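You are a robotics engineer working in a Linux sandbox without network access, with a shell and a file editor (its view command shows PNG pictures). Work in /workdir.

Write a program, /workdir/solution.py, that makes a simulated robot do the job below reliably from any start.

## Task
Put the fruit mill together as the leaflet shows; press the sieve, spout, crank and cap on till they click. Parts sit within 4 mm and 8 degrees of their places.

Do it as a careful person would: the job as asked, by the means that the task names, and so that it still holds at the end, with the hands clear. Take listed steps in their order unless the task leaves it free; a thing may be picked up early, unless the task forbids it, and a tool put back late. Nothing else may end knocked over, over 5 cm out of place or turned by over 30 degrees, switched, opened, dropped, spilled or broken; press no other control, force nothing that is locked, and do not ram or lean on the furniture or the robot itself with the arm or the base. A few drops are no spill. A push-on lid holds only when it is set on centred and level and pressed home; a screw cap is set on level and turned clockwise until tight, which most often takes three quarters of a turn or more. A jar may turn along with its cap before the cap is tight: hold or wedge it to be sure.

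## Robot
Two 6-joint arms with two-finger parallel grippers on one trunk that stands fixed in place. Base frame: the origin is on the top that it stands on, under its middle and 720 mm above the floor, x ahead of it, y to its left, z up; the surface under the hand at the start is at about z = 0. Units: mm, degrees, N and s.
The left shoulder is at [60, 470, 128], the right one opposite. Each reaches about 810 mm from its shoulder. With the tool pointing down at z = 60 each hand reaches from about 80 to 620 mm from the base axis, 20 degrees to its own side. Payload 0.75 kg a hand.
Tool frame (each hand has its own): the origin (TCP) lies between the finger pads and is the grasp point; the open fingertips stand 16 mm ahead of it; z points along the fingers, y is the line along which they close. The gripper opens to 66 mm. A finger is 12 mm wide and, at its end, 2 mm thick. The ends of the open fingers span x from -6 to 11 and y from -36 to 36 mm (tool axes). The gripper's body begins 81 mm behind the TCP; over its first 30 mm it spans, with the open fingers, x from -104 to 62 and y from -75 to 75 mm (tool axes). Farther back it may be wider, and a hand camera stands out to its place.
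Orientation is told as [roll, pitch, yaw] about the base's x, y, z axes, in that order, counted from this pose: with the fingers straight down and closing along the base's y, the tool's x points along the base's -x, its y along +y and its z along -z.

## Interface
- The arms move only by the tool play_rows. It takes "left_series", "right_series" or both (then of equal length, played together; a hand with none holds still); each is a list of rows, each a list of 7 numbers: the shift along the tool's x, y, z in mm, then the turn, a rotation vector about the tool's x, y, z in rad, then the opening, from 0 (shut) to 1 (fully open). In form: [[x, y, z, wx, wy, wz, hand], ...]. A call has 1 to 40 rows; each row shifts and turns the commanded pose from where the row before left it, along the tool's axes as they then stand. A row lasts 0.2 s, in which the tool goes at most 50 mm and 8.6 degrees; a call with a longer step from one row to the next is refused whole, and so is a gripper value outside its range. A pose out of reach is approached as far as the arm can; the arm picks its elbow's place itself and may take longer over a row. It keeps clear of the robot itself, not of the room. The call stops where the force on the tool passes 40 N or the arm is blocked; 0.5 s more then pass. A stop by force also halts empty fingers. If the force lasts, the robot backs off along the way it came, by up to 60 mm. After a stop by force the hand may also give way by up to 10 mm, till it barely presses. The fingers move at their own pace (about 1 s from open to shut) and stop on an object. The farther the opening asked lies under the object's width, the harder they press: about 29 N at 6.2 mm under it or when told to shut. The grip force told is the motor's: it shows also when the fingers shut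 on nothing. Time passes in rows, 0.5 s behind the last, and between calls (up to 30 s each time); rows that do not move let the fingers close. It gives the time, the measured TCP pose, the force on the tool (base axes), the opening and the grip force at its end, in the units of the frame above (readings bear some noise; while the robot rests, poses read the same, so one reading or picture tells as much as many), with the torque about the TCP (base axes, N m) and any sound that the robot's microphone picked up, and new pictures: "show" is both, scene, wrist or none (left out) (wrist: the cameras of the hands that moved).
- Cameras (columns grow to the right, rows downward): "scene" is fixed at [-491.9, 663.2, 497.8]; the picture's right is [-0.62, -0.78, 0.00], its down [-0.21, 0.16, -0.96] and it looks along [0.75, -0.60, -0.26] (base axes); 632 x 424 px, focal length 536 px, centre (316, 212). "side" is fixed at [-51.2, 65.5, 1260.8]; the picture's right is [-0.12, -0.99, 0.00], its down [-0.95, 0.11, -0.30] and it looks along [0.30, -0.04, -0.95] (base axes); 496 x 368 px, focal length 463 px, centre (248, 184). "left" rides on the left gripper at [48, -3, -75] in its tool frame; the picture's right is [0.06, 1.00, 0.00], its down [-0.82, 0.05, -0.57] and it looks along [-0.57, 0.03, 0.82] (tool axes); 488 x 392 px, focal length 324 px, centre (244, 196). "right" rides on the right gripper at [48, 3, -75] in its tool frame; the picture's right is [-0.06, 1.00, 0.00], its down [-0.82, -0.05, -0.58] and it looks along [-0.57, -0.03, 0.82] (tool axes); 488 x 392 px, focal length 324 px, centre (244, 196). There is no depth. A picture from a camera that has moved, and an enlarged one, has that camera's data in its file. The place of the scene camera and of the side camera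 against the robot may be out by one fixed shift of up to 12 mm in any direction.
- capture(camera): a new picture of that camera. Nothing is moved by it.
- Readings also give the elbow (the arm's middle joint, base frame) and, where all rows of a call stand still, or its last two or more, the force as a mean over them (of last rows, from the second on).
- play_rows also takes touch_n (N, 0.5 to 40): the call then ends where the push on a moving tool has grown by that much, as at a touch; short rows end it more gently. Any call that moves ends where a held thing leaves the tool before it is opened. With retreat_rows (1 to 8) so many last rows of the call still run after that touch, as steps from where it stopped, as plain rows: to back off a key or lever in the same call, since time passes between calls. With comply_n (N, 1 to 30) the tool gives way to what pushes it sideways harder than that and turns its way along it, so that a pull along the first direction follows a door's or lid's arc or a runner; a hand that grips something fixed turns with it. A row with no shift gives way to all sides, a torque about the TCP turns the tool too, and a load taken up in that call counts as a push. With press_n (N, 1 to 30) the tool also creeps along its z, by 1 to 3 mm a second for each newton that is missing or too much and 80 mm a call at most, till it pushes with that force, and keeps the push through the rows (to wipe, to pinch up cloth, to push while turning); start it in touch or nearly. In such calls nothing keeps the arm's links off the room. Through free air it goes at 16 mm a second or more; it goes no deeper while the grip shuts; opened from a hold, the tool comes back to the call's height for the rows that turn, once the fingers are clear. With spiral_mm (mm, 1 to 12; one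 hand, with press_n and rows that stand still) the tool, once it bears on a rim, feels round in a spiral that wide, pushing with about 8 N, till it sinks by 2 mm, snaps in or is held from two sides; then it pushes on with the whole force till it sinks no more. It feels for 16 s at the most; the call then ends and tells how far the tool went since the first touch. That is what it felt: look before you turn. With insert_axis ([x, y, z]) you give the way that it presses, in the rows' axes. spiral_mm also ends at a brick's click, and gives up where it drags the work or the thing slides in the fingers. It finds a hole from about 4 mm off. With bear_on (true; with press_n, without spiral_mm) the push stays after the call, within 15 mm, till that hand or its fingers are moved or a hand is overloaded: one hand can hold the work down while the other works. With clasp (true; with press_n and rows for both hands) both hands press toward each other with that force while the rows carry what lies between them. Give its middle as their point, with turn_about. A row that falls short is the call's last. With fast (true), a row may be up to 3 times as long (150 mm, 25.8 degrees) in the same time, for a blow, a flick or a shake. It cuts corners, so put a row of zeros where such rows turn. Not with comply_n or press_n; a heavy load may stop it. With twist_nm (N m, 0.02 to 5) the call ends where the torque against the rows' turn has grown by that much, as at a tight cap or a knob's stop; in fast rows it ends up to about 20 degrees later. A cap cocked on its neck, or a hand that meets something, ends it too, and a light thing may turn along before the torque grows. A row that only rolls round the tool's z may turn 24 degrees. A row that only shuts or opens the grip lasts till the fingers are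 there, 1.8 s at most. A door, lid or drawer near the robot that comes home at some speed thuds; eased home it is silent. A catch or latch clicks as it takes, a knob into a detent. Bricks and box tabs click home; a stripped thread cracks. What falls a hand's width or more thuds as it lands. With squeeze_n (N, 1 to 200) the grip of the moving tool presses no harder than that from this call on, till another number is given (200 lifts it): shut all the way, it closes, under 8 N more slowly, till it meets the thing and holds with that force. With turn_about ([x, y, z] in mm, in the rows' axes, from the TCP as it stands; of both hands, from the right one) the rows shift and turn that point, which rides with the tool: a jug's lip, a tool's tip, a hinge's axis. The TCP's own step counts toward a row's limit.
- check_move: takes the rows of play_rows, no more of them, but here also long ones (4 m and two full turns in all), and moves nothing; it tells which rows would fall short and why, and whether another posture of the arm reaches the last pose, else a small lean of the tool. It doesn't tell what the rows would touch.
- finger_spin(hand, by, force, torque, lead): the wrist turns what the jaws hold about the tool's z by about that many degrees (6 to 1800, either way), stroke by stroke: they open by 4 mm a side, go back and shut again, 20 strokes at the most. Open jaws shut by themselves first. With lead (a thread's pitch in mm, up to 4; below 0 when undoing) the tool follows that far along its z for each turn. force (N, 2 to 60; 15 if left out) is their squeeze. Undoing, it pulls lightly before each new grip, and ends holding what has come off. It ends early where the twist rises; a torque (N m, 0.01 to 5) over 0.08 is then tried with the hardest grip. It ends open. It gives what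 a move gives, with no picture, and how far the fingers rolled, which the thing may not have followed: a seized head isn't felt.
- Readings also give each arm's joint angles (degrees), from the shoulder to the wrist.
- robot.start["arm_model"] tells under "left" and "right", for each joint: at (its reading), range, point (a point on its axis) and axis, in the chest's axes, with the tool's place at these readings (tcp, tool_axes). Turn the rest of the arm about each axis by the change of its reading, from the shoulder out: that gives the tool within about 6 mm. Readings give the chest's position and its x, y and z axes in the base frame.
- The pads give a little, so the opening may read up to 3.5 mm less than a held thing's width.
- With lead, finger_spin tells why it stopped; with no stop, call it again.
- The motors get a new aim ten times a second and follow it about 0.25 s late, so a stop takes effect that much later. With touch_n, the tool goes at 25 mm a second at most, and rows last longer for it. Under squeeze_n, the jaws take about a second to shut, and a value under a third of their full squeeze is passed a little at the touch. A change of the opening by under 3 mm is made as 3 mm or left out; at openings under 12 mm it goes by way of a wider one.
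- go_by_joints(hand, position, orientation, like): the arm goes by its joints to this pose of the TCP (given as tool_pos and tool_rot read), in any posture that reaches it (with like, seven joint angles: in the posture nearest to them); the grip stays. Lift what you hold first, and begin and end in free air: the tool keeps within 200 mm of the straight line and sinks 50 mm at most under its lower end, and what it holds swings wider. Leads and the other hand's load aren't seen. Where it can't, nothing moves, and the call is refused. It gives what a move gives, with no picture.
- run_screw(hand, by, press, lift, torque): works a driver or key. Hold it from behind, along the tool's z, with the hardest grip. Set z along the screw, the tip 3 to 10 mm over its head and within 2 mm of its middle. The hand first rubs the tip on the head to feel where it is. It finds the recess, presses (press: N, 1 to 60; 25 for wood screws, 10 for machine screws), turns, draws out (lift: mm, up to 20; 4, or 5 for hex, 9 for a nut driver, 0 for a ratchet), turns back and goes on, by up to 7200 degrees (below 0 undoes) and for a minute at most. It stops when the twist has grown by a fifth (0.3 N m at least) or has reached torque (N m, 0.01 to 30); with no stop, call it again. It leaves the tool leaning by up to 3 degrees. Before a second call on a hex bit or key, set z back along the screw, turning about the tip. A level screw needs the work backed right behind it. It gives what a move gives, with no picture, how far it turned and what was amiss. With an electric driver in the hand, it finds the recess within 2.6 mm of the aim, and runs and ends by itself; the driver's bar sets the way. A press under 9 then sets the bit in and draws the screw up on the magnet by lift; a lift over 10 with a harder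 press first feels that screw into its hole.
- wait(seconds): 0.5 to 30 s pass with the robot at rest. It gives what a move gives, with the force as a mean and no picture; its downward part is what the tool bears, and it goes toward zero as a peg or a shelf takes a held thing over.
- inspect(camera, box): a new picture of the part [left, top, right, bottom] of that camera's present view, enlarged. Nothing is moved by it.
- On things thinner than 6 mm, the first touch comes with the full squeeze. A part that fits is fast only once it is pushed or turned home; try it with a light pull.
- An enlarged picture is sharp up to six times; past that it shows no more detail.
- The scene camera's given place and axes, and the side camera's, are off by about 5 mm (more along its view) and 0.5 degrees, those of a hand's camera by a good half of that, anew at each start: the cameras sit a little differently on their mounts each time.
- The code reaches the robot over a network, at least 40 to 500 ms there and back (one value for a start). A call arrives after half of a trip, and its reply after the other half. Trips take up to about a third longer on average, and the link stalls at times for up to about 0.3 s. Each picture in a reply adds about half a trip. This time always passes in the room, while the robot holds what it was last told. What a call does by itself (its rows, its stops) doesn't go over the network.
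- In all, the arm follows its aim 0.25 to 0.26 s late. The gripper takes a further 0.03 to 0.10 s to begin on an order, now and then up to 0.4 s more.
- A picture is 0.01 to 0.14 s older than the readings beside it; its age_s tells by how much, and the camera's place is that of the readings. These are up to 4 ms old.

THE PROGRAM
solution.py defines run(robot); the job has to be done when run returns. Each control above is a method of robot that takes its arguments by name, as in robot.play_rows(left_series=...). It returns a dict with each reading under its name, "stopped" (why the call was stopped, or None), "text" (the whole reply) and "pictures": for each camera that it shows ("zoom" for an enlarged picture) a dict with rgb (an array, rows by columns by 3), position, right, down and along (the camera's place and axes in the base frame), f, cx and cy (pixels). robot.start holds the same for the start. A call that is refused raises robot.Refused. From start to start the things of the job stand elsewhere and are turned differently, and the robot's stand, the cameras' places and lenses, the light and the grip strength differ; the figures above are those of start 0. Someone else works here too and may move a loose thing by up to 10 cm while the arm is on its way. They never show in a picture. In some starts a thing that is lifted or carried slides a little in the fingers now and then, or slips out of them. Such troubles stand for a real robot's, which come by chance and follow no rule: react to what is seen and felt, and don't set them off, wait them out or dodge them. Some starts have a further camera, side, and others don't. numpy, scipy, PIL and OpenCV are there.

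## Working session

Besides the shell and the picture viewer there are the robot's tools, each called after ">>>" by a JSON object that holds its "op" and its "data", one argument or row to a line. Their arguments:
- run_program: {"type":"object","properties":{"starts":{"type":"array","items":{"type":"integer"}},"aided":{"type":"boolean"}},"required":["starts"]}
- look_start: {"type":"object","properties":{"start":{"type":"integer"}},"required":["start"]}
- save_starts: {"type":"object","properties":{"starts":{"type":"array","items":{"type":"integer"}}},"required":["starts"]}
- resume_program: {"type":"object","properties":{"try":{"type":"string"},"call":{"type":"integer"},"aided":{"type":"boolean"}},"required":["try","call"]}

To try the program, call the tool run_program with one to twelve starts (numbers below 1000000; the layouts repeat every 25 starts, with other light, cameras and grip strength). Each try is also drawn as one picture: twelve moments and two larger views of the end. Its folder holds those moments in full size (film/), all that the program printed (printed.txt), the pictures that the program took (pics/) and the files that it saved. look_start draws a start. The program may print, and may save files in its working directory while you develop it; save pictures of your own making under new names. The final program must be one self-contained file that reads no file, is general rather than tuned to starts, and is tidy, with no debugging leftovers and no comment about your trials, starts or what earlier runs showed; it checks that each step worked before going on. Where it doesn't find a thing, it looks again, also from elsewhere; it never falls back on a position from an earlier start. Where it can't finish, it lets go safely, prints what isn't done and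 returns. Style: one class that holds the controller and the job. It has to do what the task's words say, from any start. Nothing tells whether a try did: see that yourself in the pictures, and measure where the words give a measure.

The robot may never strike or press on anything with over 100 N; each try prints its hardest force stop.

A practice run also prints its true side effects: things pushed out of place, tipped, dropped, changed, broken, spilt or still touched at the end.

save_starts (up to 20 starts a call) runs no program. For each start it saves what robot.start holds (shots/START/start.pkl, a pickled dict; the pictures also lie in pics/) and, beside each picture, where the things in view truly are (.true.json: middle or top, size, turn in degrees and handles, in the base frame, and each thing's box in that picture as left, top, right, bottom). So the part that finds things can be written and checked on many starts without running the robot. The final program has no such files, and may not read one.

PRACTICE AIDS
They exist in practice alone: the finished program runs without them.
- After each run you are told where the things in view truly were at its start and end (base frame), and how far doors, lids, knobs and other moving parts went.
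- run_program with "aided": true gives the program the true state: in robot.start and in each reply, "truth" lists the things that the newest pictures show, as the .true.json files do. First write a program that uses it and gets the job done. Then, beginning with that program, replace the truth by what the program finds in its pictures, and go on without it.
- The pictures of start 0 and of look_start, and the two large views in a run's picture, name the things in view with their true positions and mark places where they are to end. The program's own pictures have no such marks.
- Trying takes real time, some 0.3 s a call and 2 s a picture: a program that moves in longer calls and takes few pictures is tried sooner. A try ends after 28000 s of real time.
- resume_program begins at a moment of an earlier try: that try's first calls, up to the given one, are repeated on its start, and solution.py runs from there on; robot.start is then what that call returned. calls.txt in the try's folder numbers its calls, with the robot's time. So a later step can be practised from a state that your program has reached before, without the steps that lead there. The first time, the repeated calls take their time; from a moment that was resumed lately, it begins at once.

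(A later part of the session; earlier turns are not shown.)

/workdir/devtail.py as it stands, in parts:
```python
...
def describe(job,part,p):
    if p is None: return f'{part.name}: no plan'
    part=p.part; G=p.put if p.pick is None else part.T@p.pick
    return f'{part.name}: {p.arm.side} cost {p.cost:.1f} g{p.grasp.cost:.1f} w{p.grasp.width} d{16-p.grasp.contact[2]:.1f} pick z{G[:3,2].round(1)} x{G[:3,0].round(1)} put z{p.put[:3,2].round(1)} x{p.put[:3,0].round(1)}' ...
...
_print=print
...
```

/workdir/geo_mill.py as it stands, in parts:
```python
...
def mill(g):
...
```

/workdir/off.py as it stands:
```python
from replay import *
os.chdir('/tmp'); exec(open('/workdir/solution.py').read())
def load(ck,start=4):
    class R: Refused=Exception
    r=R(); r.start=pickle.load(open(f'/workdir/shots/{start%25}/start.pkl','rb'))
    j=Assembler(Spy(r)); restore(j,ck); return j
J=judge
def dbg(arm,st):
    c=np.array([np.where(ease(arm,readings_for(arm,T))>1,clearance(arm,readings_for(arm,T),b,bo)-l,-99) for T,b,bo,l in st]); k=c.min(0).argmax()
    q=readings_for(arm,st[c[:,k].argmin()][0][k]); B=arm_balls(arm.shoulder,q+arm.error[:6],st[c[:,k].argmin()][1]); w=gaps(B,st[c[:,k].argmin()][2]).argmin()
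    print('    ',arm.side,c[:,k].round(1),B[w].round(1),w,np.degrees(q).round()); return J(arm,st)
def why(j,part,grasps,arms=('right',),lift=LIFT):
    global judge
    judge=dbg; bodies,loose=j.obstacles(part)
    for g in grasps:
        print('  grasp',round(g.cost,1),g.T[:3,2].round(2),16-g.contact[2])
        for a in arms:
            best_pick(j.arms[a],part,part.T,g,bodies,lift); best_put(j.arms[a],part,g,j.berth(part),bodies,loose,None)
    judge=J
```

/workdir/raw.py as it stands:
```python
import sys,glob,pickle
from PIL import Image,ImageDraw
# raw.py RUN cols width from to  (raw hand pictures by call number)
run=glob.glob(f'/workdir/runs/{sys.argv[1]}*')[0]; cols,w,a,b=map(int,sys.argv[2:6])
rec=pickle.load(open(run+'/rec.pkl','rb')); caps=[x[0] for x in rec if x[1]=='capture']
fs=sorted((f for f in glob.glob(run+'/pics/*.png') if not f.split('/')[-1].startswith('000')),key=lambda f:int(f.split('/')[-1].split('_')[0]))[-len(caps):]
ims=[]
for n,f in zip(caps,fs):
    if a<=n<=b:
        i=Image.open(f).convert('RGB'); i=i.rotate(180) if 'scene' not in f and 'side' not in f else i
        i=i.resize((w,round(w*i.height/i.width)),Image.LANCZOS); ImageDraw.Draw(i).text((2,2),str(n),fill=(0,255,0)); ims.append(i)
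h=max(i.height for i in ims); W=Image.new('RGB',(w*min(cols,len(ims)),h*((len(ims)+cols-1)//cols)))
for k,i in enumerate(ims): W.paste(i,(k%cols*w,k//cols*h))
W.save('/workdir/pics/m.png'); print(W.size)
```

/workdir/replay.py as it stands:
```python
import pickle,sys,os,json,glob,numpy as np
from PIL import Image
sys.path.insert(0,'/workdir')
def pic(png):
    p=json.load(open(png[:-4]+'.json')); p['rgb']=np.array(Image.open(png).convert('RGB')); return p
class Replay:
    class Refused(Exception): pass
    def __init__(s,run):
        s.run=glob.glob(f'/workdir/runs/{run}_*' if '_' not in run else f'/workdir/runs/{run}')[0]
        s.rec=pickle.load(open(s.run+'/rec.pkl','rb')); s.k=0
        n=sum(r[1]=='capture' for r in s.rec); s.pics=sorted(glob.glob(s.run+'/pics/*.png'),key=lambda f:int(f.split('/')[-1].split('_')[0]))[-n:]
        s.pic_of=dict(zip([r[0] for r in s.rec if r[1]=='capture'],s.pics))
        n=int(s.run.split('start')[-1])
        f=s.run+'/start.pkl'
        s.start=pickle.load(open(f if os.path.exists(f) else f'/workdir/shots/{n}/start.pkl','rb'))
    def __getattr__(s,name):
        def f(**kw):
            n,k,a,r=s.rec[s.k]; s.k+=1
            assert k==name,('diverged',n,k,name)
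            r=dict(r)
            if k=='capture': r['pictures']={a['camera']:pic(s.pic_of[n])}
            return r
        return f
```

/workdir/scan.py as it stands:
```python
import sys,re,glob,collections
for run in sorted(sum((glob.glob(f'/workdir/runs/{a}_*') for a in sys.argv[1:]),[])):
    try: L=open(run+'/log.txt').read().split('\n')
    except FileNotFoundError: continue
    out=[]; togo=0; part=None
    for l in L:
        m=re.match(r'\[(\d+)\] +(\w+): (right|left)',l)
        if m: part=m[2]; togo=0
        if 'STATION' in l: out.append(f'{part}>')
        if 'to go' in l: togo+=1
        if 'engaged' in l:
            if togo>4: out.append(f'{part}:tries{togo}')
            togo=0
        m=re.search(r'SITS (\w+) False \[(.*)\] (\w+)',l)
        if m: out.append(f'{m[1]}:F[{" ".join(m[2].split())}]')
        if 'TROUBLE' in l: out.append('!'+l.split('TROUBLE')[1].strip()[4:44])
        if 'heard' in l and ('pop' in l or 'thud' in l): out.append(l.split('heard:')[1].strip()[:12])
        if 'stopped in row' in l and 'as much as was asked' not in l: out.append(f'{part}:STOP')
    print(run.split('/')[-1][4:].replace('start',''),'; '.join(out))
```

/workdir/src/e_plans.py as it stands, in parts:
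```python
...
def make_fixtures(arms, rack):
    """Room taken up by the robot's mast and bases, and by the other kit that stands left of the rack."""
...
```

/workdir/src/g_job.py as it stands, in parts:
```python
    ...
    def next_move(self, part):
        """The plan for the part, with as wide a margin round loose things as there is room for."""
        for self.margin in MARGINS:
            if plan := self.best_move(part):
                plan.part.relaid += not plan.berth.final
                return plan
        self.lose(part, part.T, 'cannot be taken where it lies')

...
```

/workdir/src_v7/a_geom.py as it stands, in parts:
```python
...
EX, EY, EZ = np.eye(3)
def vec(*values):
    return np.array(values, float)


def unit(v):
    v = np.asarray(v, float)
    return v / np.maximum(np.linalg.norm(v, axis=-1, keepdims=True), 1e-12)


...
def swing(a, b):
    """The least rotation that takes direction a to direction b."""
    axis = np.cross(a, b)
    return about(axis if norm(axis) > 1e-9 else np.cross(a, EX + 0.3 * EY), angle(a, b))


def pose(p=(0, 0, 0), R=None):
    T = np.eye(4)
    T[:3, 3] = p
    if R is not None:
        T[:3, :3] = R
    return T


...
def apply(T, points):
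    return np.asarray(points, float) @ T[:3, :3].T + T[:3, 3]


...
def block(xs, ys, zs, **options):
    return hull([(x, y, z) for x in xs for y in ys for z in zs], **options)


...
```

>>> {"op": "run_program", "data": {
  "starts": [249,253,254,255,256,257]
}}

```text
start 249: the program ran to its end; ended at 990 s after 453 calls; force stops 0; side effects: none; picture: runs/068_start249/film.png
truly, at the start (base frame, mm): pulp bowl middle [404.0, -281.0, 24.0], turned 39.0 degrees; peel cup middle [75.0, -322.0, 26.0], turned 120.0 degrees; auger middle [171.0, 27.0, 40.0], turned -84.0 degrees; mill seal middle [322.0, 134.0, 40.0], turned -1.0 degrees; brass collar middle [318.0, 77.0, 40.0], turned -113.0 degrees; hopper middle [316.0, -436.0, 45.0], turned -136.0 degrees; pusher middle [187.0, -171.0, 49.0], turned -169.0 degrees; cone sieve middle [239.0, 92.0, 40.0], turned 100.0 degrees; peel spout middle [259.0, -7.0, 40.0], turned 100.0 degrees; crank middle [385.0, 15.0, 41.0], turned 12.0 degrees; crank cap middle [395.0, 103.0, 40.0], turned 105.0 degrees; drying rack middle [296.0, 52.0, 17.0], turned -78.0 degrees; spindle middle [285.0, 257.0, 65.0], turned -90.0 degrees; leaflet middle [584.0, -160.0, 133.0], turned -90.0 degrees; wing nut middle [365.0, 254.0, 19.0], turned -90.0 degrees; hopper holder middle [306.0, -467.0, 11.0], turned -101.0 degrees
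truly, at the end (base frame, mm): pulp bowl middle [303.0, -215.0, 32.0], turned -30.0 degrees; peel cup middle [306.0, -291.0, 34.0], turned 8.0 degrees; auger middle [305.0, -156.0, 104.0], turned 180.0 degrees; mill seal middle [305.0, -167.0, 104.0], turned -170.0 degrees; brass collar middle [305.0, -94.0, 104.0], turned 180.0 degrees; hopper middle [305.0, -137.0, 168.0], turned 80.0 degrees; pusher middle [304.0, -137.0, 186.0], turned -48.0 degrees; cone sieve middle [305.0, -214.0, 105.0], turned 178.0 degrees; peel spout middle [305.0, -264.0, 105.0], turned 5.0 degrees; crank middle [303.0, -56.0, 72.0], turned -2.0 degrees; crank cap middle [305.0, -63.0, 104.0], turned -179.0 degrees; hopper holder middle [306.0, -467.0, 11.0], turned -101.0 degrees; spindle middle [285.0, 257.0, 65.0], turned -90.0 degrees; drain disc middle [280.0, 372.0, 13.0], turned -90.0 degrees; press handle middle [365.0, 362.0, 17.0], turned -90.0 degrees; washer middle [195.0, 382.0, 19.0], turned -90.0 degrees
The mill is put together.
calls 453 real 585

start 253: the program ran to its end; ended at 994 s after 444 calls; force stops 0; side effects: none; picture: runs/068_start253/film.png
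truly, at the start (base frame, mm): pulp bowl middle [134.0, -261.0, 24.0], turned -14.0 degrees; peel cup middle [249.0, -198.0, 26.0], turned 95.0 degrees; auger middle [217.0, 22.0, 40.0], turned -94.0 degrees; mill seal middle [385.0, 101.0, 40.0], turned -11.0 degrees; brass collar middle [371.0, 46.0, 40.0], turned -122.0 degrees; hopper middle [414.0, -481.0, 45.0], turned -53.0 degrees; pusher middle [457.0, -374.0, 49.0], turned 165.0 degrees; cone sieve middle [295.0, 74.0, 40.0], turned 90.0 degrees; peel spout middle [298.0, -26.0, 40.0], turned 90.0 degrees; crank middle [426.0, -27.0, 41.0], turned 2.0 degrees; crank cap middle [451.0, 58.0, 40.0], turned 95.0 degrees; leaflet middle [634.0, 502.0, 133.0], turned -90.0 degrees; press handle middle [415.0, 312.0, 17.0], turned -90.0 degrees; drain disc middle [330.0, 322.0, 13.0], turned -90.0 degrees; hopper holder middle [416.0, -501.0, 11.0], turned -114.0 degrees; washer middle [245.0, 332.0, 19.0], turned -90.0 degrees
truly, at the end (base frame, mm): pulp bowl middle [354.0, -266.0, 32.0], turned 178.0 degrees; peel cup middle [354.0, -343.0, 34.0], turned -66.0 degrees; auger middle [355.0, -205.0, 104.0], turned -180.0 degrees; mill seal middle [355.0, -217.0, 104.0], turned 180.0 degrees; brass collar middle [355.0, -143.0, 104.0], turned -180.0 degrees; hopper middle [355.0, -187.0, 168.0], turned 2.0 degrees; pusher middle [356.0, -188.0, 186.0], turned 95.0 degrees; cone sieve middle [355.0, -264.0, 105.0], turned 178.0 degrees; peel spout middle [355.0, -314.0, 105.0], turned 1.0 degrees; crank middle [354.0, -105.0, 72.0], turned -4.0 degrees; crank cap middle [355.0, -113.0, 104.0], turned -179.0 degrees; washer middle [245.0, 332.0, 19.0], turned -90.0 degrees; hopper holder middle [416.0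, -501.0, 11.0], turned -114.0 degrees; drain disc middle [330.0, 322.0, 13.0], turned -90.0 degrees; spindle middle [335.0, 207.0, 65.0], turned -90.0 degrees; press basket middle [295.0, 687.0, 38.0], turned -90.0 degrees
The mill is put together.
calls 444 real 555

start 254: the program ran to its end; ended at 1037 s after 456 calls; force stops 0; side effects: none; picture: runs/068_start254/film.png
truly, at the start (base frame, mm): pulp bowl middle [256.0, -447.0, 24.0], turned 40.0 degrees; peel cup middle [472.0, -374.0, 26.0], turned -40.0 degrees; auger middle [228.0, 12.0, 40.0], turned -100.0 degrees; mill seal middle [404.0, 73.0, 40.0], turned -17.0 degrees; brass collar middle [385.0, 19.0, 40.0], turned -129.0 degrees; hopper middle [206.0, -304.0, 37.0], turned -111.0 degrees; pusher middle [490.0, -277.0, 49.0], turned 127.0 degrees; cone sieve middle [312.0, 56.0, 40.0], turned 84.0 degrees; peel spout middle [304.0, -45.0, 40.0], turned 84.0 degrees; crank middle [431.0, -59.0, 41.0], turned -4.0 degrees; crank cap middle [465.0, 23.0, 40.0], turned 89.0 degrees; leaflet middle [634.0, 502.0, 133.0], turned -90.0 degrees; press handle middle [415.0, 312.0, 17.0], turned -90.0 degrees; drain disc middle [330.0, 322.0, 13.0], turned -90.0 degrees; cross beam middle [490.0, 272.0, 31.0], turned -90.0 degrees; spindle middle [335.0, 207.0, 65.0], turned -90.0 degrees
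truly, at the end (base frame, mm): pulp bowl middle [356.0, -267.0, 32.0], turned 108.0 degrees; peel cup middle [355.0, -343.0, 34.0], turned 140.0 degrees; auger middle [355.0, -205.0, 104.0], turned -180.0 degrees; mill seal middle [355.0, -216.0, 104.0], turned -180.0 degrees; brass collar middle [355.0, -144.0, 104.0], turned -180.0 degrees; hopper middle [356.0, -185.0, 168.0], turned -177.0 degrees; pusher middle [357.0, -185.0, 186.0], turned 30.0 degrees; cone sieve middle [355.0, -264.0, 105.0], turned 1.0 degrees; peel spout middle [355.0, -314.0, 105.0], turned 161.0 degrees; crank middle [353.0, -106.0, 72.0], turned -3.0 degrees; crank cap middle [355.0, -113.0, 104.0], turned -1.0 degrees; washer middle [245.0, 332.0, 19.0], turned -90.0 degrees; hopper holder middle [425.0, -505.0, 11.0], turned -90.0 degrees; drain disc middle [330.0, 322.0, 13.0], turned -90.0 degrees; spindle middle [335.0, 207.0, 65.0], turned -90.0 degrees; press handle middle [415.0, 312.0, 17.0], turned -90.0 degrees
The mill is put together.
calls 456 real 576

start 255: the program ran to its end; ended at 1224 s after 520 calls; force stops 0; side effects: none; picture: runs/068_start255/film.png
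truly, at the start (base frame, mm): pulp bowl middle [233.0, -454.0, 24.0], turned 82.0 degrees; peel cup middle [217.0, -299.0, 26.0], turned -94.0 degrees; auger middle [211.0, -65.0, 40.0], turned -81.0 degrees; mill seal middle [357.0, 50.0, 40.0], turned 2.0 degrees; brass collar middle [357.0, -7.0, 40.0], turned -110.0 degrees; hopper middle [440.0, -417.0, 37.0], turned 164.0 degrees; pusher middle [117.0, -349.0, 49.0], turned 148.0 degrees; cone sieve middle [276.0, 4.0, 40.0], turned 103.0 degrees; peel spout middle [301.0, -94.0, 40.0], turned 103.0 degrees; crank middle [426.0, -66.0, 41.0], turned 14.0 degrees; crank cap middle [432.0, 22.0, 40.0], turned 108.0 degrees; hopper holder middle [425.0, -555.0, 11.0], turned -90.0 degrees; leaflet middle [634.0, 452.0, 133.0], turned -90.0 degrees; press basket middle [295.0, 637.0, 38.0], turned -90.0 degrees; juice pan middle [441.0, 652.0, 12.0], turned -90.0 degrees; press handle middle [415.0, 262.0, 17.0], turned -90.0 degrees
truly, at the end (base frame, mm): pulp bowl middle [356.0, -315.0, 32.0], turned -127.0 degrees; peel cup middle [356.0, -391.0, 34.0], turned -24.0 degrees; auger middle [355.0, -256.0, 104.0], turned -180.0 degrees; mill seal middle [355.0, -267.0, 104.0], turned -17.0 degrees; brass collar middle [355.0, -194.0, 104.0], turned -180.0 degrees; hopper middle [354.0, -235.0, 168.0], turned 140.0 degrees; pusher middle [354.0, -235.0, 186.0], turned 38.0 degrees; cone sieve middle [355.0, -314.0, 105.0], turned 178.0 degrees; peel spout middle [355.0, -364.0, 105.0], turned 146.0 degrees; crank middle [356.0, -156.0, 72.0], turned -173.0 degrees; crank cap middle [355.0, -163.0, 104.0], turned -1.0 degrees; press basket middle [295.0, 637.0, 38.0], turned -90.0 degrees; hopper holder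 middle [425.0, -555.0, 11.0], turned -90.0 degrees; washer middle [245.0, 282.0, 19.0], turned -90.0 degrees; drain disc middle [330.0, 272.0, 13.0], turned -90.0 degrees; press handle middle [415.0, 262.0, 17.0], turned -90.0 degrees
[415] the hopper is not where it was seen
The mill is put together.
calls 520 real 679

start 256: the program ran to its end; ended at 989 s after 418 calls; force stops 0; side effects: none; picture: runs/068_start256/film.png
truly, at the start (base frame, mm): pulp bowl middle [406.0, -321.0, 24.0], turned 169.0 degrees; peel cup middle [59.0, -235.0, 26.0], turned -69.0 degrees; auger middle [168.0, 68.0, 40.0], turned -90.0 degrees; mill seal middle [330.0, 159.0, 40.0], turned -7.0 degrees; brass collar middle [320.0, 103.0, 40.0], turned -119.0 degrees; hopper middle [167.0, -273.0, 37.0], turned 12.0 degrees; pusher middle [219.0, -395.0, 49.0], turned -164.0 degrees; cone sieve middle [243.0, 126.0, 40.0], turned 94.0 degrees; peel spout middle [252.0, 26.0, 40.0], turned 94.0 degrees; crank middle [380.0, 34.0, 41.0], turned 6.0 degrees; crank cap middle [399.0, 120.0, 40.0], turned 99.0 degrees; drying rack middle [295.0, 80.0, 17.0], turned -84.0 degrees; spindle middle [285.0, 257.0, 65.0], turned -90.0 degrees; hopper holder middle [375.0, -455.0, 11.0], turned -90.0 degrees; leaflet middle [576.0, -152.0, 133.0], turned -91.0 degrees; wing nut middle [365.0, 254.0, 19.0], turned -90.0 degrees
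truly, at the end (base frame, mm): pulp bowl middle [305.0, -216.0, 32.0], turned -124.0 degrees; peel cup middle [305.0, -293.0, 34.0], turned -145.0 degrees; auger middle [305.0, -156.0, 104.0], turned -180.0 degrees; mill seal middle [305.0, -166.0, 104.0], turned -177.0 degrees; brass collar middle [305.0, -94.0, 104.0], turned -180.0 degrees; hopper middle [306.0, -136.0, 168.0], turned -89.0 degrees; pusher middle [306.0, -137.0, 186.0], turned 110.0 degrees; cone sieve middle [305.0, -214.0, 105.0], turned 1.0 degrees; peel spout middle [305.0, -264.0, 105.0], turned 3.0 degrees; crank middle [303.0, -56.0, 72.0], turned -2.0 degrees; crank cap middle [305.0, -63.0, 104.0], turned -179.0 degrees; spindle middle [285.0, 257.0, 65.0], turned -90.0 degrees; drain disc middle [280.0, 372.0, 13.0], turned -90.0 degrees; hopper holder middle [375.0, -455.0, 11.0], turned -90.0 degrees; press handle middle [365.0, 362.0, 17.0], turned -90.0 degrees; washer middle [195.0, 382.0, 19.0], turned -90.0 degrees
The mill is put together.
calls 418 real 565

start 257: the program ran to its end; ended at 1079 s after 458 calls; force stops 0; side effects: none; picture: runs/068_start257/film.png
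truly, at the start (base frame, mm): pulp bowl middle [220.0, -389.0, 24.0], turned 98.0 degrees; peel cup middle [7.0, -245.0, 26.0], turned -74.0 degrees; auger middle [102.0, 62.0, 40.0], turned -89.0 degrees; mill seal middle [262.0, 156.0, 40.0], turned -6.0 degrees; brass collar middle [253.0, 100.0, 40.0], turned -117.0 degrees; hopper middle [387.0, -207.0, 37.0], turned -109.0 degrees; pusher middle [192.0, -218.0, 49.0], turned -18.0 degrees; cone sieve middle [175.0, 122.0, 40.0], turned 95.0 degrees; peel spout middle [187.0, 21.0, 40.0], turned 95.0 degrees; crank middle [314.0, 32.0, 41.0], turned 7.0 degrees; crank cap middle [332.0, 119.0, 40.0], turned 100.0 degrees; drying rack middle [228.0, 77.0, 17.0], turned -83.0 degrees; spindle middle [285.0, 257.0, 65.0], turned -90.0 degrees; wing nut middle [365.0, 254.0, 19.0], turned -90.0 degrees; wing nut middle [200.0, 254.0, 19.0], turned -90.0 degrees; hopper holder middle [375.0, -455.0, 11.0], turned -90.0 degrees
truly, at the end (base frame, mm): pulp bowl middle [304.0, -215.0, 32.0], turned -133.0 degrees; peel cup middle [303.0, -294.0, 34.0], turned -164.0 degrees; auger middle [305.0, -155.0, 104.0], turned 180.0 degrees; mill seal middle [305.0, -167.0, 104.0], turned 169.0 degrees; brass collar middle [305.0, -94.0, 104.0], turned -180.0 degrees; hopper middle [304.0, -136.0, 168.0], turned -133.0 degrees; pusher middle [304.0, -137.0, 186.0], turned -118.0 degrees; cone sieve middle [305.0, -214.0, 105.0], turned 0.0 degrees; peel spout middle [305.0, -264.0, 105.0], turned 175.0 degrees; crank middle [305.0, -56.0, 72.0], turned -165.0 degrees; crank cap middle [305.0, -63.0, 104.0], turned -179.0 degrees; spindle middle [285.0, 257.0, 65.0], turned -90.0 degrees; drain disc middle [280.0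, 372.0, 13.0], turned -90.0 degrees; hopper holder middle [375.0, -455.0, 11.0], turned -90.0 degrees; press handle middle [365.0, 362.0, 17.0], turned -90.0 degrees; washer middle [195.0, 382.0, 19.0], turned -90.0 degrees
[361] the hopper is not where it was seen
The mill is put together.
calls 458 real 603
```

```bash
cd /workdir; python3 scan.py 066; python3 scan.py 068; grep -h -A2 "FIND AGAIN" runs/068_start25[57]/log.txt | grep -v match; grep -h "FOUND" runs/068_start25[57]/log.txt; grep -h "SURVEY" runs/068_start25[57]/log.txt
```

```text
243 pusher>
248 spout:tries7
249 !right arm was stopped: out of reach; !right arm was stopped: out of reach; !cup is not where it was seen; cup>; !right arm was stopped: out of reach; !right arm was stopped: out of reach
250 
251 hopper>; spout:tries7
252 collar:F[5. 0.8 2.6]
249 
253 spout:tries5
254 collar:F[3.5 0.7 1.9]; pusher:F[4.1 3.6 0.3]
255 hopper>; collar>; cap:tries7; !hopper is not where it was seen
256 cup>; pusher:F[2. 3.6 0.5]
257 hopper>; !hopper is not where it was seen
[416] FIND AGAIN hopper [ 249.7  -540.52   36.92]
[417]   grip 66.0 -> 66.0 0.1
--
[362] FIND AGAIN hopper [ 528.77 -379.03   36.13]
[363]   grip 66.0 -> 65.5 0.1
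[424] FOUND hopper [ 192. -578.   37.] [-0. -0.  1.]
[369] FOUND hopper [ 589. -424.   37.] [ 0.01 -0.    1.  ]
[41] SURVEY mill [ 352. -228.    0.] [-0. -1. -0.] mill [ 352 -305   76] leaflet [ 609 -254  133] rack [328 -30  16] holder [ 423 -552    9] bowl [ 229 -452   23] cup [ 211 -297   26] hopper [ 436 -413   37] pusher [ 113 -347   50]
[41] SURVEY mill [ 307. -127.    0.] [ 0.01 -1.   -0.  ] mill [ 307 -204   76] leaflet [ 562 -108  134] rack [235  76  17] holder [ 379 -458    9] bowl [ 224 -391   22] cup [  11 -245   25] hopper [ 393 -209   37] pusher [ 197 -219   50]
```

>>> {"op": "run_program", "data": {
  "starts": [258,259,260,261,262,263]
}}

```text
start 258: the program ran to its end; ended at 1091 s after 440 calls; force stops 0; side effects: none; picture: runs/069_start258/film.png
truly, at the start (base frame, mm): pulp bowl middle [161.0, -105.0, 24.0], turned 173.0 degrees; peel cup middle [365.0, -363.0, 26.0], turned -72.0 degrees; auger middle [116.0, 65.0, 40.0], turned -93.0 degrees; mill seal middle [282.0, 148.0, 40.0], turned -10.0 degrees; brass collar middle [269.0, 92.0, 40.0], turned -121.0 degrees; hopper middle [403.0, -251.0, 31.0], turned 80.0 degrees; pusher middle [185.0, -303.0, 49.0], turned 49.0 degrees; cone sieve middle [193.0, 120.0, 40.0], turned 91.0 degrees; peel spout middle [198.0, 19.0, 40.0], turned 91.0 degrees; crank middle [325.0, 21.0, 41.0], turned 3.0 degrees; crank cap middle [349.0, 106.0, 40.0], turned 97.0 degrees; drying rack middle [243.0, 71.0, 17.0], turned -87.0 degrees; spindle middle [285.0, 257.0, 65.0], turned -90.0 degrees; wing nut middle [365.0, 254.0, 19.0], turned -90.0 degrees; leaflet middle [557.0, -168.0, 133.0], turned -91.0 degrees; wing nut middle [200.0, 254.0, 19.0], turned -90.0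 degrees
truly, at the end (base frame, mm): pulp bowl middle [306.0, -216.0, 32.0], turned -171.0 degrees; peel cup middle [305.0, -291.0, 34.0], turned -52.0 degrees; auger middle [305.0, -156.0, 104.0], turned -180.0 degrees; mill seal middle [305.0, -167.0, 104.0], turned -180.0 degrees; brass collar middle [305.0, -94.0, 104.0], turned -180.0 degrees; hopper middle [305.0, -137.0, 168.0], turned -137.0 degrees; pusher middle [304.0, -137.0, 186.0], turned -92.0 degrees; cone sieve middle [305.0, -214.0, 105.0], turned 0.0 degrees; peel spout middle [305.0, -264.0, 105.0], turned 6.0 degrees; crank middle [304.0, -56.0, 72.0], turned -1.0 degrees; crank cap middle [305.0, -63.0, 104.0], turned -179.0 degrees; spindle middle [285.0, 257.0, 65.0], turned -90.0 degrees; drain disc middle [280.0, 372.0, 13.0], turned -90.0 degrees; hopper holder middle [375.0, -455.0, 11.0], turned -90.0 degrees; press handle middle [365.0, 362.0, 17.0], turned -90.0 degrees; washer middle [195.0, 382.0, 19.0], turned -90.0 degrees
The mill is put together.
calls 440 real 609

start 259: the program ran to its end; ended at 991 s after 446 calls; force stops 0; side effects: none; picture: runs/069_start259/film.png
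truly, at the start (base frame, mm): pulp bowl middle [234.0, -467.0, 24.0], turned 5.0 degrees; peel cup middle [230.0, -308.0, 26.0], turned -66.0 degrees; auger middle [209.0, 21.0, 40.0], turned -90.0 degrees; mill seal middle [371.0, 111.0, 40.0], turned -7.0 degrees; brass collar middle [362.0, 55.0, 40.0], turned -119.0 degrees; hopper middle [475.0, -291.0, 31.0], turned -50.0 degrees; pusher middle [451.0, -434.0, 49.0], turned 101.0 degrees; cone sieve middle [284.0, 78.0, 40.0], turned 94.0 degrees; peel spout middle [294.0, -22.0, 40.0], turned 94.0 degrees; crank middle [421.0, -14.0, 41.0], turned 6.0 degrees; crank cap middle [440.0, 72.0, 40.0], turned 99.0 degrees; washer middle [245.0, 332.0, 19.0], turned -90.0 degrees; drain disc middle [330.0, 322.0, 13.0], turned -90.0 degrees; spindle middle [335.0, 207.0, 65.0], turned -90.0 degrees; press handle middle [415.0, 312.0, 17.0], turned -90.0 degrees; press basket middle [295.0, 687.0, 38.0], turned -90.0 degrees
truly, at the end (base frame, mm): pulp bowl middle [355.0, -267.0, 32.0], turned 165.0 degrees; peel cup middle [356.0, -342.0, 34.0], turned -47.0 degrees; auger middle [355.0, -205.0, 104.0], turned 180.0 degrees; mill seal middle [355.0, -217.0, 104.0], turned -180.0 degrees; brass collar middle [355.0, -143.0, 104.0], turned 180.0 degrees; hopper middle [356.0, -186.0, 168.0], turned -22.0 degrees; pusher middle [357.0, -186.0, 186.0], turned 142.0 degrees; cone sieve middle [355.0, -264.0, 105.0], turned 178.0 degrees; peel spout middle [355.0, -314.0, 105.0], turned 2.0 degrees; crank middle [353.0, -105.0, 72.0], turned -1.0 degrees; crank cap middle [355.0, -112.0, 104.0], turned -180.0 degrees; washer middle [245.0, 332.0, 19.0], turned -90.0 degrees; hopper holder middle [425.0, -505.0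, 11.0], turned -90.0 degrees; drain disc middle [330.0, 322.0, 13.0], turned -90.0 degrees; spindle middle [335.0, 207.0, 65.0], turned -90.0 degrees; press handle middle [415.0, 312.0, 17.0], turned -90.0 degrees
The mill is put together.
calls 446 real 591

start 260: the program ran to its end; ended at 699 s after 245 calls; force stops 0; side effects: none; picture: runs/069_start260/film.png
truly, at the start (base frame, mm): pulp bowl middle [206.0, -398.0, 24.0], turned 50.0 degrees; peel cup middle [196.0, -149.0, 26.0], turned 138.0 degrees; auger middle [226.0, 42.0, 40.0], turned -94.0 degrees; mill seal middle [393.0, 122.0, 40.0], turned -11.0 degrees; brass collar middle [380.0, 67.0, 40.0], turned -122.0 degrees; hopper middle [395.0, -381.0, 34.0], turned -55.0 degrees; pusher middle [430.0, -236.0, 49.0], turned -6.0 degrees; cone sieve middle [304.0, 95.0, 40.0], turned 91.0 degrees; peel spout middle [308.0, -6.0, 40.0], turned 90.0 degrees; crank middle [435.0, -5.0, 41.0], turned 2.0 degrees; crank cap middle [460.0, 80.0, 40.0], turned 96.0 degrees; spindle middle [335.0, 257.0, 65.0], turned -90.0 degrees; drain disc middle [330.0, 372.0, 13.0], turned -90.0 degrees; press handle middle [415.0, 362.0, 17.0], turned -90.0 degrees; washer middle [245.0, 317.0, 19.0], turned -90.0 degrees; parts board middle [367.0, 322.0, 20.0], turned -90.0 degrees
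truly, at the end (base frame, mm): pulp bowl middle [355.0, -216.0, 32.0], turned 141.0 degrees; peel cup middle [355.0, -293.0, 34.0], turned -172.0 degrees; auger middle [355.0, -155.0, 104.0], turned -36.0 degrees; mill seal middle [362.0, 164.0, 9.0], turned 44.0 degrees; brass collar middle [385.0, 71.0, 40.0], turned -84.0 degrees; hopper middle [190.0, -217.0, 37.0], turned -157.0 degrees; pusher middle [430.0, -236.0, 49.0], turned -6.0 degrees; cone sieve middle [309.0, 99.0, 40.0], turned 92.0 degrees; peel spout middle [312.0, -1.0, 40.0], turned 92.0 degrees; crank middle [439.0, -2.0, 41.0], turned 1.0 degrees; crank cap middle [464.0, 82.0, 40.0], turned -89.0 degrees; spindle middle [335.0, 257.0, 65.0], turned -90.0 degrees; drain disc middle [330.0, 372.0, 13.0], turned -90.0 degrees; press handle middle [415.0, 362.0, 17.0], turned -90.0 degrees; hopper holder middle [425.0, -455.0, 11.0], turned -90.0 degrees; washer middle [245.0, 317.0, 19.0], turned -90.0 degrees
[168] the seal is not in the fingers
[176] the seal cannot be taken where it lies
[206] the seal cannot be taken where it lies
[213] the seal cannot be taken where it lies
[243] the seal cannot be taken where it lies
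Not done: seal, sieve, spout, collar, crank, cap, hopper, pusher
calls 245 real 444

start 261: the program ran to its end; ended at 968 s after 454 calls; force stops 0; side effects: none; picture: runs/069_start261/film.png
truly, at the start (base frame, mm): pulp bowl middle [404.0, -349.0, 24.0], turned -93.0 degrees; peel cup middle [404.0, -210.0, 26.0], turned 50.0 degrees; auger middle [167.0, 87.0, 40.0], turned -97.0 degrees; mill seal middle [339.0, 157.0, 40.0], turned -14.0 degrees; brass collar middle [322.0, 102.0, 40.0], turned -126.0 degrees; hopper middle [211.0, -405.0, 37.0], turned -123.0 degrees; pusher middle [169.0, -240.0, 49.0], turned 148.0 degrees; cone sieve middle [248.0, 135.0, 40.0], turned 87.0 degrees; peel spout middle [245.0, 34.0, 40.0], turned 87.0 degrees; crank middle [373.0, 27.0, 41.0], turned -1.0 degrees; crank cap middle [402.0, 110.0, 40.0], turned 92.0 degrees; hopper holder middle [375.0, -455.0, 11.0], turned -90.0 degrees; drying rack middle [294.0, 83.0, 17.0], turned -91.0 degrees; spindle middle [285.0, 257.0, 65.0], turned -90.0 degrees; wing nut middle [365.0, 254.0, 19.0], turned -90.0 degrees; wing nut middle [200.0, 254.0, 19.0], turned -90.0 degrees
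truly, at the end (base frame, mm): pulp bowl middle [306.0, -215.0, 32.0], turned 5.0 degrees; peel cup middle [306.0, -292.0, 34.0], turned 150.0 degrees; auger middle [305.0, -156.0, 104.0], turned -180.0 degrees; mill seal middle [305.0, -167.0, 104.0], turned 166.0 degrees; brass collar middle [305.0, -94.0, 104.0], turned -180.0 degrees; hopper middle [306.0, -135.0, 168.0], turned 125.0 degrees; pusher middle [306.0, -135.0, 186.0], turned -122.0 degrees; cone sieve middle [305.0, -214.0, 105.0], turned 10.0 degrees; peel spout middle [305.0, -264.0, 105.0], turned 173.0 degrees; crank middle [304.0, -56.0, 72.0], turned -4.0 degrees; crank cap middle [305.0, -63.0, 104.0], turned -179.0 degrees; spindle middle [285.0, 257.0, 65.0], turned -90.0 degrees; drain disc middle [280.0, 372.0, 13.0], turned -90.0 degrees; hopper holder middle [375.0, -455.0, 11.0], turned -90.0 degrees; press handle middle [365.0, 362.0, 17.0], turned -90.0 degrees; washer middle [195.0, 382.0, 19.0], turned -90.0 degrees
The mill is put together.
calls 454 real 571

start 262: the program ran to its end; ended at 1029 s after 429 calls; force stops 0; side effects: none; picture: runs/069_start262/film.png
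truly, at the start (base frame, mm): pulp bowl middle [393.0, -213.0, 24.0], turned -27.0 degrees; peel cup middle [186.0, -151.0, 26.0], turned -83.0 degrees; auger middle [93.0, 63.0, 40.0], turned -94.0 degrees; mill seal middle [261.0, 142.0, 40.0], turned -11.0 degrees; brass collar middle [248.0, 87.0, 40.0], turned -123.0 degrees; hopper middle [450.0, -463.0, 31.0], turned -143.0 degrees; pusher middle [15.0, -269.0, 49.0], turned -125.0 degrees; cone sieve middle [172.0, 116.0, 40.0], turned 90.0 degrees; peel spout middle [175.0, 15.0, 40.0], turned 90.0 degrees; crank middle [302.0, 14.0, 41.0], turned 2.0 degrees; crank cap middle [328.0, 99.0, 40.0], turned 95.0 degrees; drying rack middle [221.0, 66.0, 17.0], turned -88.0 degrees; spindle middle [285.0, 257.0, 65.0], turned -90.0 degrees; hopper holder middle [315.0, -441.0, 11.0], turned -78.0 degrees; leaflet middle [568.0, -169.0, 133.0], turned -90.0 degrees; wing nut middle [200.0, 254.0, 19.0], turned -90.0 degrees
truly, at the end (base frame, mm): pulp bowl middle [306.0, -214.0, 32.0], turned -105.0 degrees; peel cup middle [305.0, -292.0, 34.0], turned 37.0 degrees; auger middle [305.0, -156.0, 104.0], turned -180.0 degrees; mill seal middle [305.0, -166.0, 104.0], turned 0.0 degrees; brass collar middle [305.0, -94.0, 104.0], turned -180.0 degrees; hopper middle [306.0, -136.0, 168.0], turned -153.0 degrees; pusher middle [306.0, -135.0, 186.0], turned -175.0 degrees; cone sieve middle [305.0, -214.0, 105.0], turned 0.0 degrees; peel spout middle [305.0, -264.0, 105.0], turned 4.0 degrees; crank middle [304.0, -56.0, 72.0], turned -10.0 degrees; crank cap middle [305.0, -63.0, 104.0], turned -179.0 degrees; hopper holder middle [315.0, -441.0, 11.0], turned -78.0 degrees; spindle middle [285.0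, 257.0, 65.0], turned -90.0 degrees; drain disc middle [280.0, 372.0, 13.0], turned -90.0 degrees; washer middle [195.0, 382.0, 19.0], turned -90.0 degrees; parts board middle [318.0, 322.0, 20.0], turned -90.0 degrees
The mill is put together.
calls 429 real 584

start 263: the program ran to its end; ended at 940 s after 418 calls; force stops 0; side effects: none; picture: runs/069_start263/film.png
truly, at the start (base frame, mm): pulp bowl middle [127.0, -192.0, 24.0], turned -80.0 degrees; peel cup middle [210.0, -341.0, 26.0], turned -30.0 degrees; auger middle [177.0, 84.0, 40.0], turned -100.0 degrees; mill seal middle [352.0, 147.0, 40.0], turned -17.0 degrees; brass collar middle [333.0, 93.0, 40.0], turned -128.0 degrees; hopper middle [396.0, -346.0, 37.0], turned 89.0 degrees; pusher middle [438.0, -116.0, 49.0], turned -65.0 degrees; cone sieve middle [260.0, 129.0, 40.0], turned 85.0 degrees; peel spout middle [254.0, 28.0, 40.0], turned 84.0 degrees; crank middle [381.0, 15.0, 41.0], turned -4.0 degrees; crank cap middle [414.0, 97.0, 40.0], turned 90.0 degrees; spindle middle [285.0, 257.0, 65.0], turned -90.0 degrees; drying rack middle [305.0, 75.0, 17.0], turned -94.0 degrees; leaflet middle [584.0, -160.0, 133.0], turned -90.0 degrees; wing nut middle [365.0, 254.0, 19.0], turned -90.0 degrees; wing nut middle [200.0, 254.0, 19.0], turned -90.0 degrees
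truly, at the end (base frame, mm): pulp bowl middle [306.0, -216.0, 32.0], turned 108.0 degrees; peel cup middle [307.0, -292.0, 34.0], turned 159.0 degrees; auger middle [305.0, -156.0, 104.0], turned -180.0 degrees; mill seal middle [305.0, -167.0, 104.0], turned -179.0 degrees; brass collar middle [305.0, -93.0, 104.0], turned -180.0 degrees; hopper middle [306.0, -135.0, 168.0], turned -160.0 degrees; pusher middle [307.0, -135.0, 186.0], turned -165.0 degrees; cone sieve middle [305.0, -214.0, 105.0], turned 1.0 degrees; peel spout middle [305.0, -264.0, 105.0], turned 2.0 degrees; crank middle [304.0, -56.0, 72.0], turned -5.0 degrees; crank cap middle [305.0, -63.0, 104.0], turned -179.0 degrees; spindle middle [285.0, 257.0, 65.0], turned -90.0 degrees; drain disc middle [280.0, 372.0, 13.0], turned -90.0 degrees; press handle middle [365.0, 362.0, 17.0], turned -90.0 degrees; hopper holder middle [375.0, -455.0, 11.0], turned -90.0 degrees; washer middle [195.0, 382.0, 19.0], turned -90.0 degrees
The mill is put together.
calls 418 real 539
```

```bash
cd /workdir; sed -n '/checkpoint auger/,$p' runs/069_start260/log.txt | cut -c1-220 | awk '!/match|tint/ || NR<40' | head -70; python3 raw.py 069_start260 4 400 158 176
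```

```text
[157] checkpoint auger
[157] seal: right cost 8.1 g0.0 w55.6 d4.0 pick z[ 0.3  0.5 -0.8] x[ 0.2 -0.9 -0.5] put z[ 0.   0.5 -0.9] x[-0.  -0.9 -0.5]
[158]   grip 66.0 -> 66.0 0.1
[160]   match loaded 0.44 348 [ 3.3 -4.   1.8] [ 0.   0.2 -0.3]
[160]   match seal 0.53 206 [0.1 0.2 0. ] [-0.1 -0.   0.1]
[160]   tint seal 0.92
[162]   approach 3.4/0.7 0.9/1.2
[163]   match loaded 0.46 324 [ 0.1 -0.  -0.1] [0.1 0.1 0. ]
[163]   match seal 0.48 206 [0.  0.1 0. ] [0. 0. 0.]
[163]   tint seal 0.87
[164]   approach 0.6/-0.3
[165]   grip 0 -> 35.6 17.6
[168] TROUBLE the seal is not in the fingers 
[168] checkpoint trouble168
[169]   grip 66.0 -> 66.0 0.1
[169] FIND AGAIN seal [390.73 118.26  85.12]
[172]   match mill 0.65 92 [ 1.1 -0.7  1.2] [-0.1 -0.1 -0.1]
[172]   match rack 0.49 239 [7.6 2.  1.5] [-0.2 -0.4 -0.8]
[174]   match mill 0.49 700 [-0.2  0.9  1.2] [-0.1  0.1 -0.1]
[176]   match mill 0.0 0 [ 0.  0. -0.] [0. 0. 0.]
[176]   match rack 0.44 268 [9.7 4.  1.1] [-0.3 -0.2 -0.7]
[176]   match rack 0.32 902 [-7.  -3.8 -3.9] [-0.9 -1.2 -0.1]
[176]   match rack 0.17 744 [13.7  2.  -3.8] [-0.8 -0.4 -0.8]
[176]   match seal 0.25 20 [-0.4  0.6 -1.3] [-0.1  0.   0.4]
[176]   match seal 0.19 20 [-0.5  0.8 -2. ] [-0.1  0.   0. ]
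[176]   match seal 0.12 27 [-1.1  1.1 -2.9] [-0.5  0.   0.7]
[176]   match seal 0.17 37 [-1.  -0.3 -0.2] [ 0.1  0.  -0.1]
[176]   match seal 0.24 631 [6.3 3.4 1.6] [-0.3 -0.7  0.1]
[176]   match seal 0.08 136 [20.6 -0.3 -0.1] [-0.2  0.  -0. ]
[176]   match seal 0.24 631 [-5.7 -8.6  1.6] [-0.3 -0.7  0.1]
[176]   match seal 0.25 677 [ 6.   2.  -5.2] [-10.1   3.6  -1.6]
[176]   match seal 0.35 698 [-5.5 -0.9  2.8] [-1.1  4.6 -1.7]
[176]   match seal 0.35 707 [ 0.4  1.6 -2.1] [-5.   5.  -2.6]
[176]   match seal 0.35 706 [-0. -0. -0.] [ 0.1 -0.   0. ]
[176]   match seal 0.31 470 [ -2.1  -3.9 -16.7] [-17.5   8.8   0.7]
[176]   match seal 0.27 462 [ 5.9  1.7 -4.6] [-11.7   2.4  -0.5]
[176]   match seal 0.29 447 [  3.6  -2.2 -15.4] [-14.5 -10.6  -4.4]
[176]   match seal 0.28 471 [ 5.7  2.3 -2.4] [ 0.1 -0.9 -0.2]
[176]   match seal 0.24 712 [-1.1  3.8 -5.2] [14.7 16.5  1.6]
[176] FOUND seal [356. 158.   7.] [-0.01 -0.2  -0.98]
[176] TROUBLE the seal cannot be taken where it lies 
[176] checkpoint trouble176
[176] FIND AGAIN seal [356.47 157.83   7.03]
[206] FOUND seal [366. 160.   5.] [-0.01  0.06  1.  ]
[206] TROUBLE the seal cannot be taken where it lies 
[206] checkpoint trouble206
[206] FIND AGAIN seal [365.5  159.62   5.26]
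[213] FOUND seal [356. 158.   9.] [0.   0.23 0.97]
[213] TROUBLE the seal cannot be taken where it lies 
[213] checkpoint trouble213
[213] FIND AGAIN seal [355.85 157.69   9.44]
[243] FOUND seal [368. 161.   3.] [0.01 0.06 1.  ]
[243] TROUBLE the seal cannot be taken where it lies 
[243] checkpoint trouble243
(1600, 642)
```

View /workdir/pics/m.png

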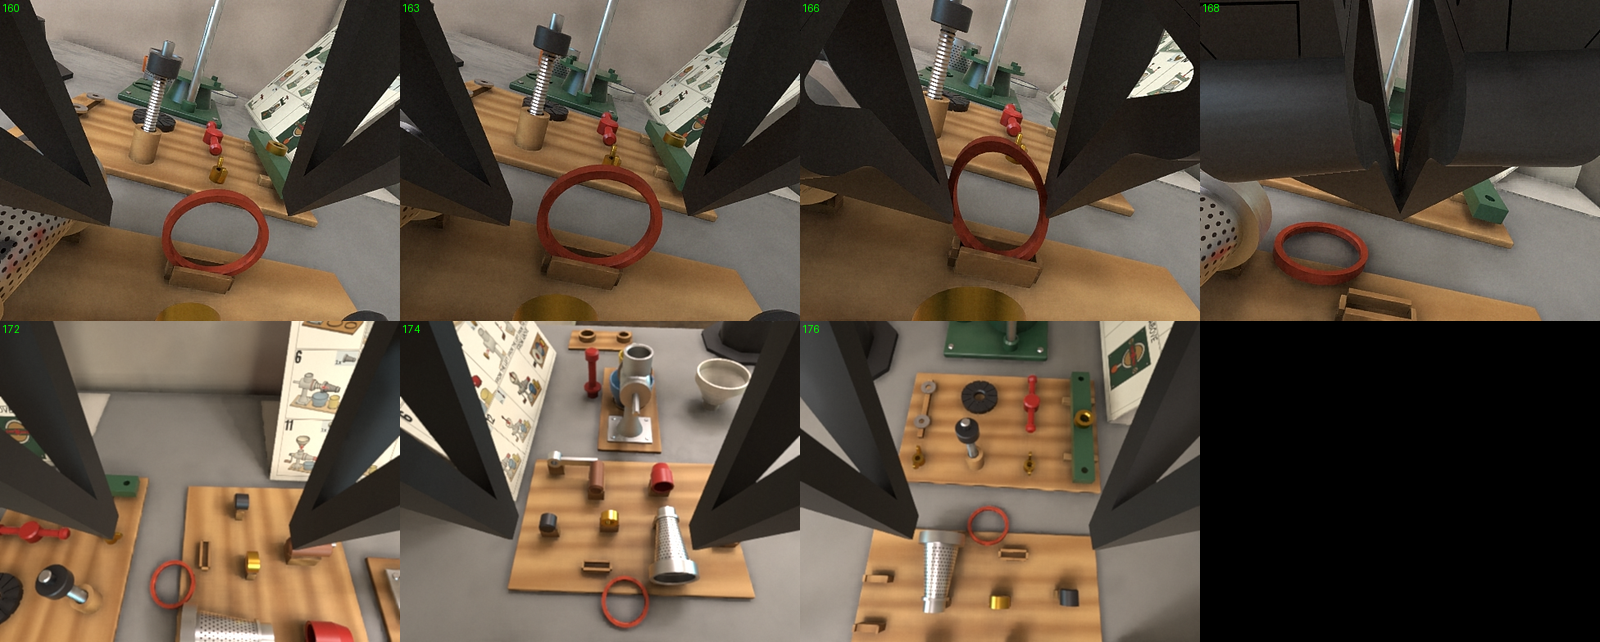

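```bash
cd /workdir; grep -l "seal" runs/0[3-6]*/log.txt | wc -l; grep -H "TROUBLE the seal" runs/0[3-6]*/log.txt | grep -v "069_start260" | cut -c6-80; for f in runs/06[0145689]*/log.txt; do awk '/seal: (right|left)/{s=1} s&&/grip 0 ->/{printf "%s/%s ",$5,$6; exit}' $f; done; echo; cat > t57.py <<'EOF'
exec(open('/workdir/off.py').read())
j=load('/workdir/runs/069_start260/ck_trouble176.pkl',10); seal=j.things['seal']
_print(j.mill.T[:3,3],apply(j.rack.T,j.rack.corners)[:,1].max())
def fx(tight):
    f=make_fixtures(j.arms,j.rack)
    if tight:
        x,y=j.mill.T[:2,3]; f[1]=([block((170,760),(y+350,900),(0,55)),block((x-50,x+10),(y+355,y+415),(0,135))],np.eye(4))
    return f
for tight in (0,1):
  j.fixtures=fx(tight)
  for c,z in (((356,158,7),(-.01,-.2,-.98)),((366,160,5),(0,.06,1)),((362,164,9),(0,.2,.98)),((368,161,3),(0,.06,1))):
    R=swing(EZ,unit(vec(*z))); seal.T=pose(vec(*c)-R@seal.middle,R); seal.relaid=0; t=time.time()
    try: p=j.next_move(seal); _print(tight,c,describe(j,seal,p),j.margin,round(time.time()-t))
    except Trouble as e: _print(tight,c,e,round(time.time()-t))
EOF
python3 t57.py
```

```text
110
037_start102/log.txt:[147] TROUBLE the seal is not where it was seen
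039_start103/log.txt:[206] TROUBLE the seal is not in the fingers
039_start103/log.txt:[230] TROUBLE the seal is not in the fingers
039_start106/log.txt:[177] TROUBLE the seal is not where it was seen
039_start106/log.txt:[198] TROUBLE the seal is not in the fingers
039_start106/log.txt:[221] TROUBLE the seal is not in the fingers
042_start106/log.txt:[198] TROUBLE the seal is not in the fingers
042_start106/log.txt:[221] TROUBLE the seal is not in the fingers
042_start106/log.txt:[242] TROUBLE the seal is not in the fingers
046_start110/log.txt:[181] TROUBLE the seal is not in the fingers
046_start110/log.txt:[248] TROUBLE the seal is nowhere to be seen
058_start221/log.txt:[202] TROUBLE the seal is not in the fingers 
058_start221/log.txt:[207] TROUBLE the seal cannot be taken where it lies 
058_start221/log.txt:[211] TROUBLE the seal cannot be taken where it lies 
058_start221/log.txt:[215] TROUBLE the seal cannot be taken where it lies 
058_start221/log.txt:[220] TROUBLE the seal cannot be taken where it lies 
25.2/9.3 25.2/10.5 25.2/9.9 25.2/9.6 25.2/9.5 25.2/9.7 25.1/9.2 25.2/9.8 25.1/9.8 25.1/9.9 25.1/10.0 25.2/9.6 25.2/11.1 25.1/9.9 25.2/9.7 25.3/10.2 25.7/9.5 25.2/9.6 25.2/9.5 25.0/10.6 25.1/9.8 25.0/10.6 25.2/10.0 25.2/10.0 25.2/10.4 25.2/9.5 25.1/10.0 25.2/9.9 25.1/10.7 25.0/11.7 25.0/10.6 25.0/11.7 24.8/10.8 25.5/10.0 25.2/10.0 25.1/10.0 25.1/9.6 35.6/17.6 25.0/9.6 25.0/9.8 24.8/11.8 
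[ 355.33 -131.67    0.  ] 153.68792133774215
0 (356, 158, 7) the seal cannot be taken where it lies 6
0 (366, 160, 5) the seal cannot be taken where it lies 16
0 (362, 164, 9) the seal cannot be taken where it lies 16
0 (368, 161, 3) the seal cannot be taken where it lies 9
1 (356, 158, 7) the seal cannot be taken where it lies 6
1 (366, 160, 5) the seal cannot be taken where it lies 21
1 (362, 164, 9) the seal cannot be taken where it lies 25
1 (368, 161, 3) the seal cannot be taken where it lies 17
```

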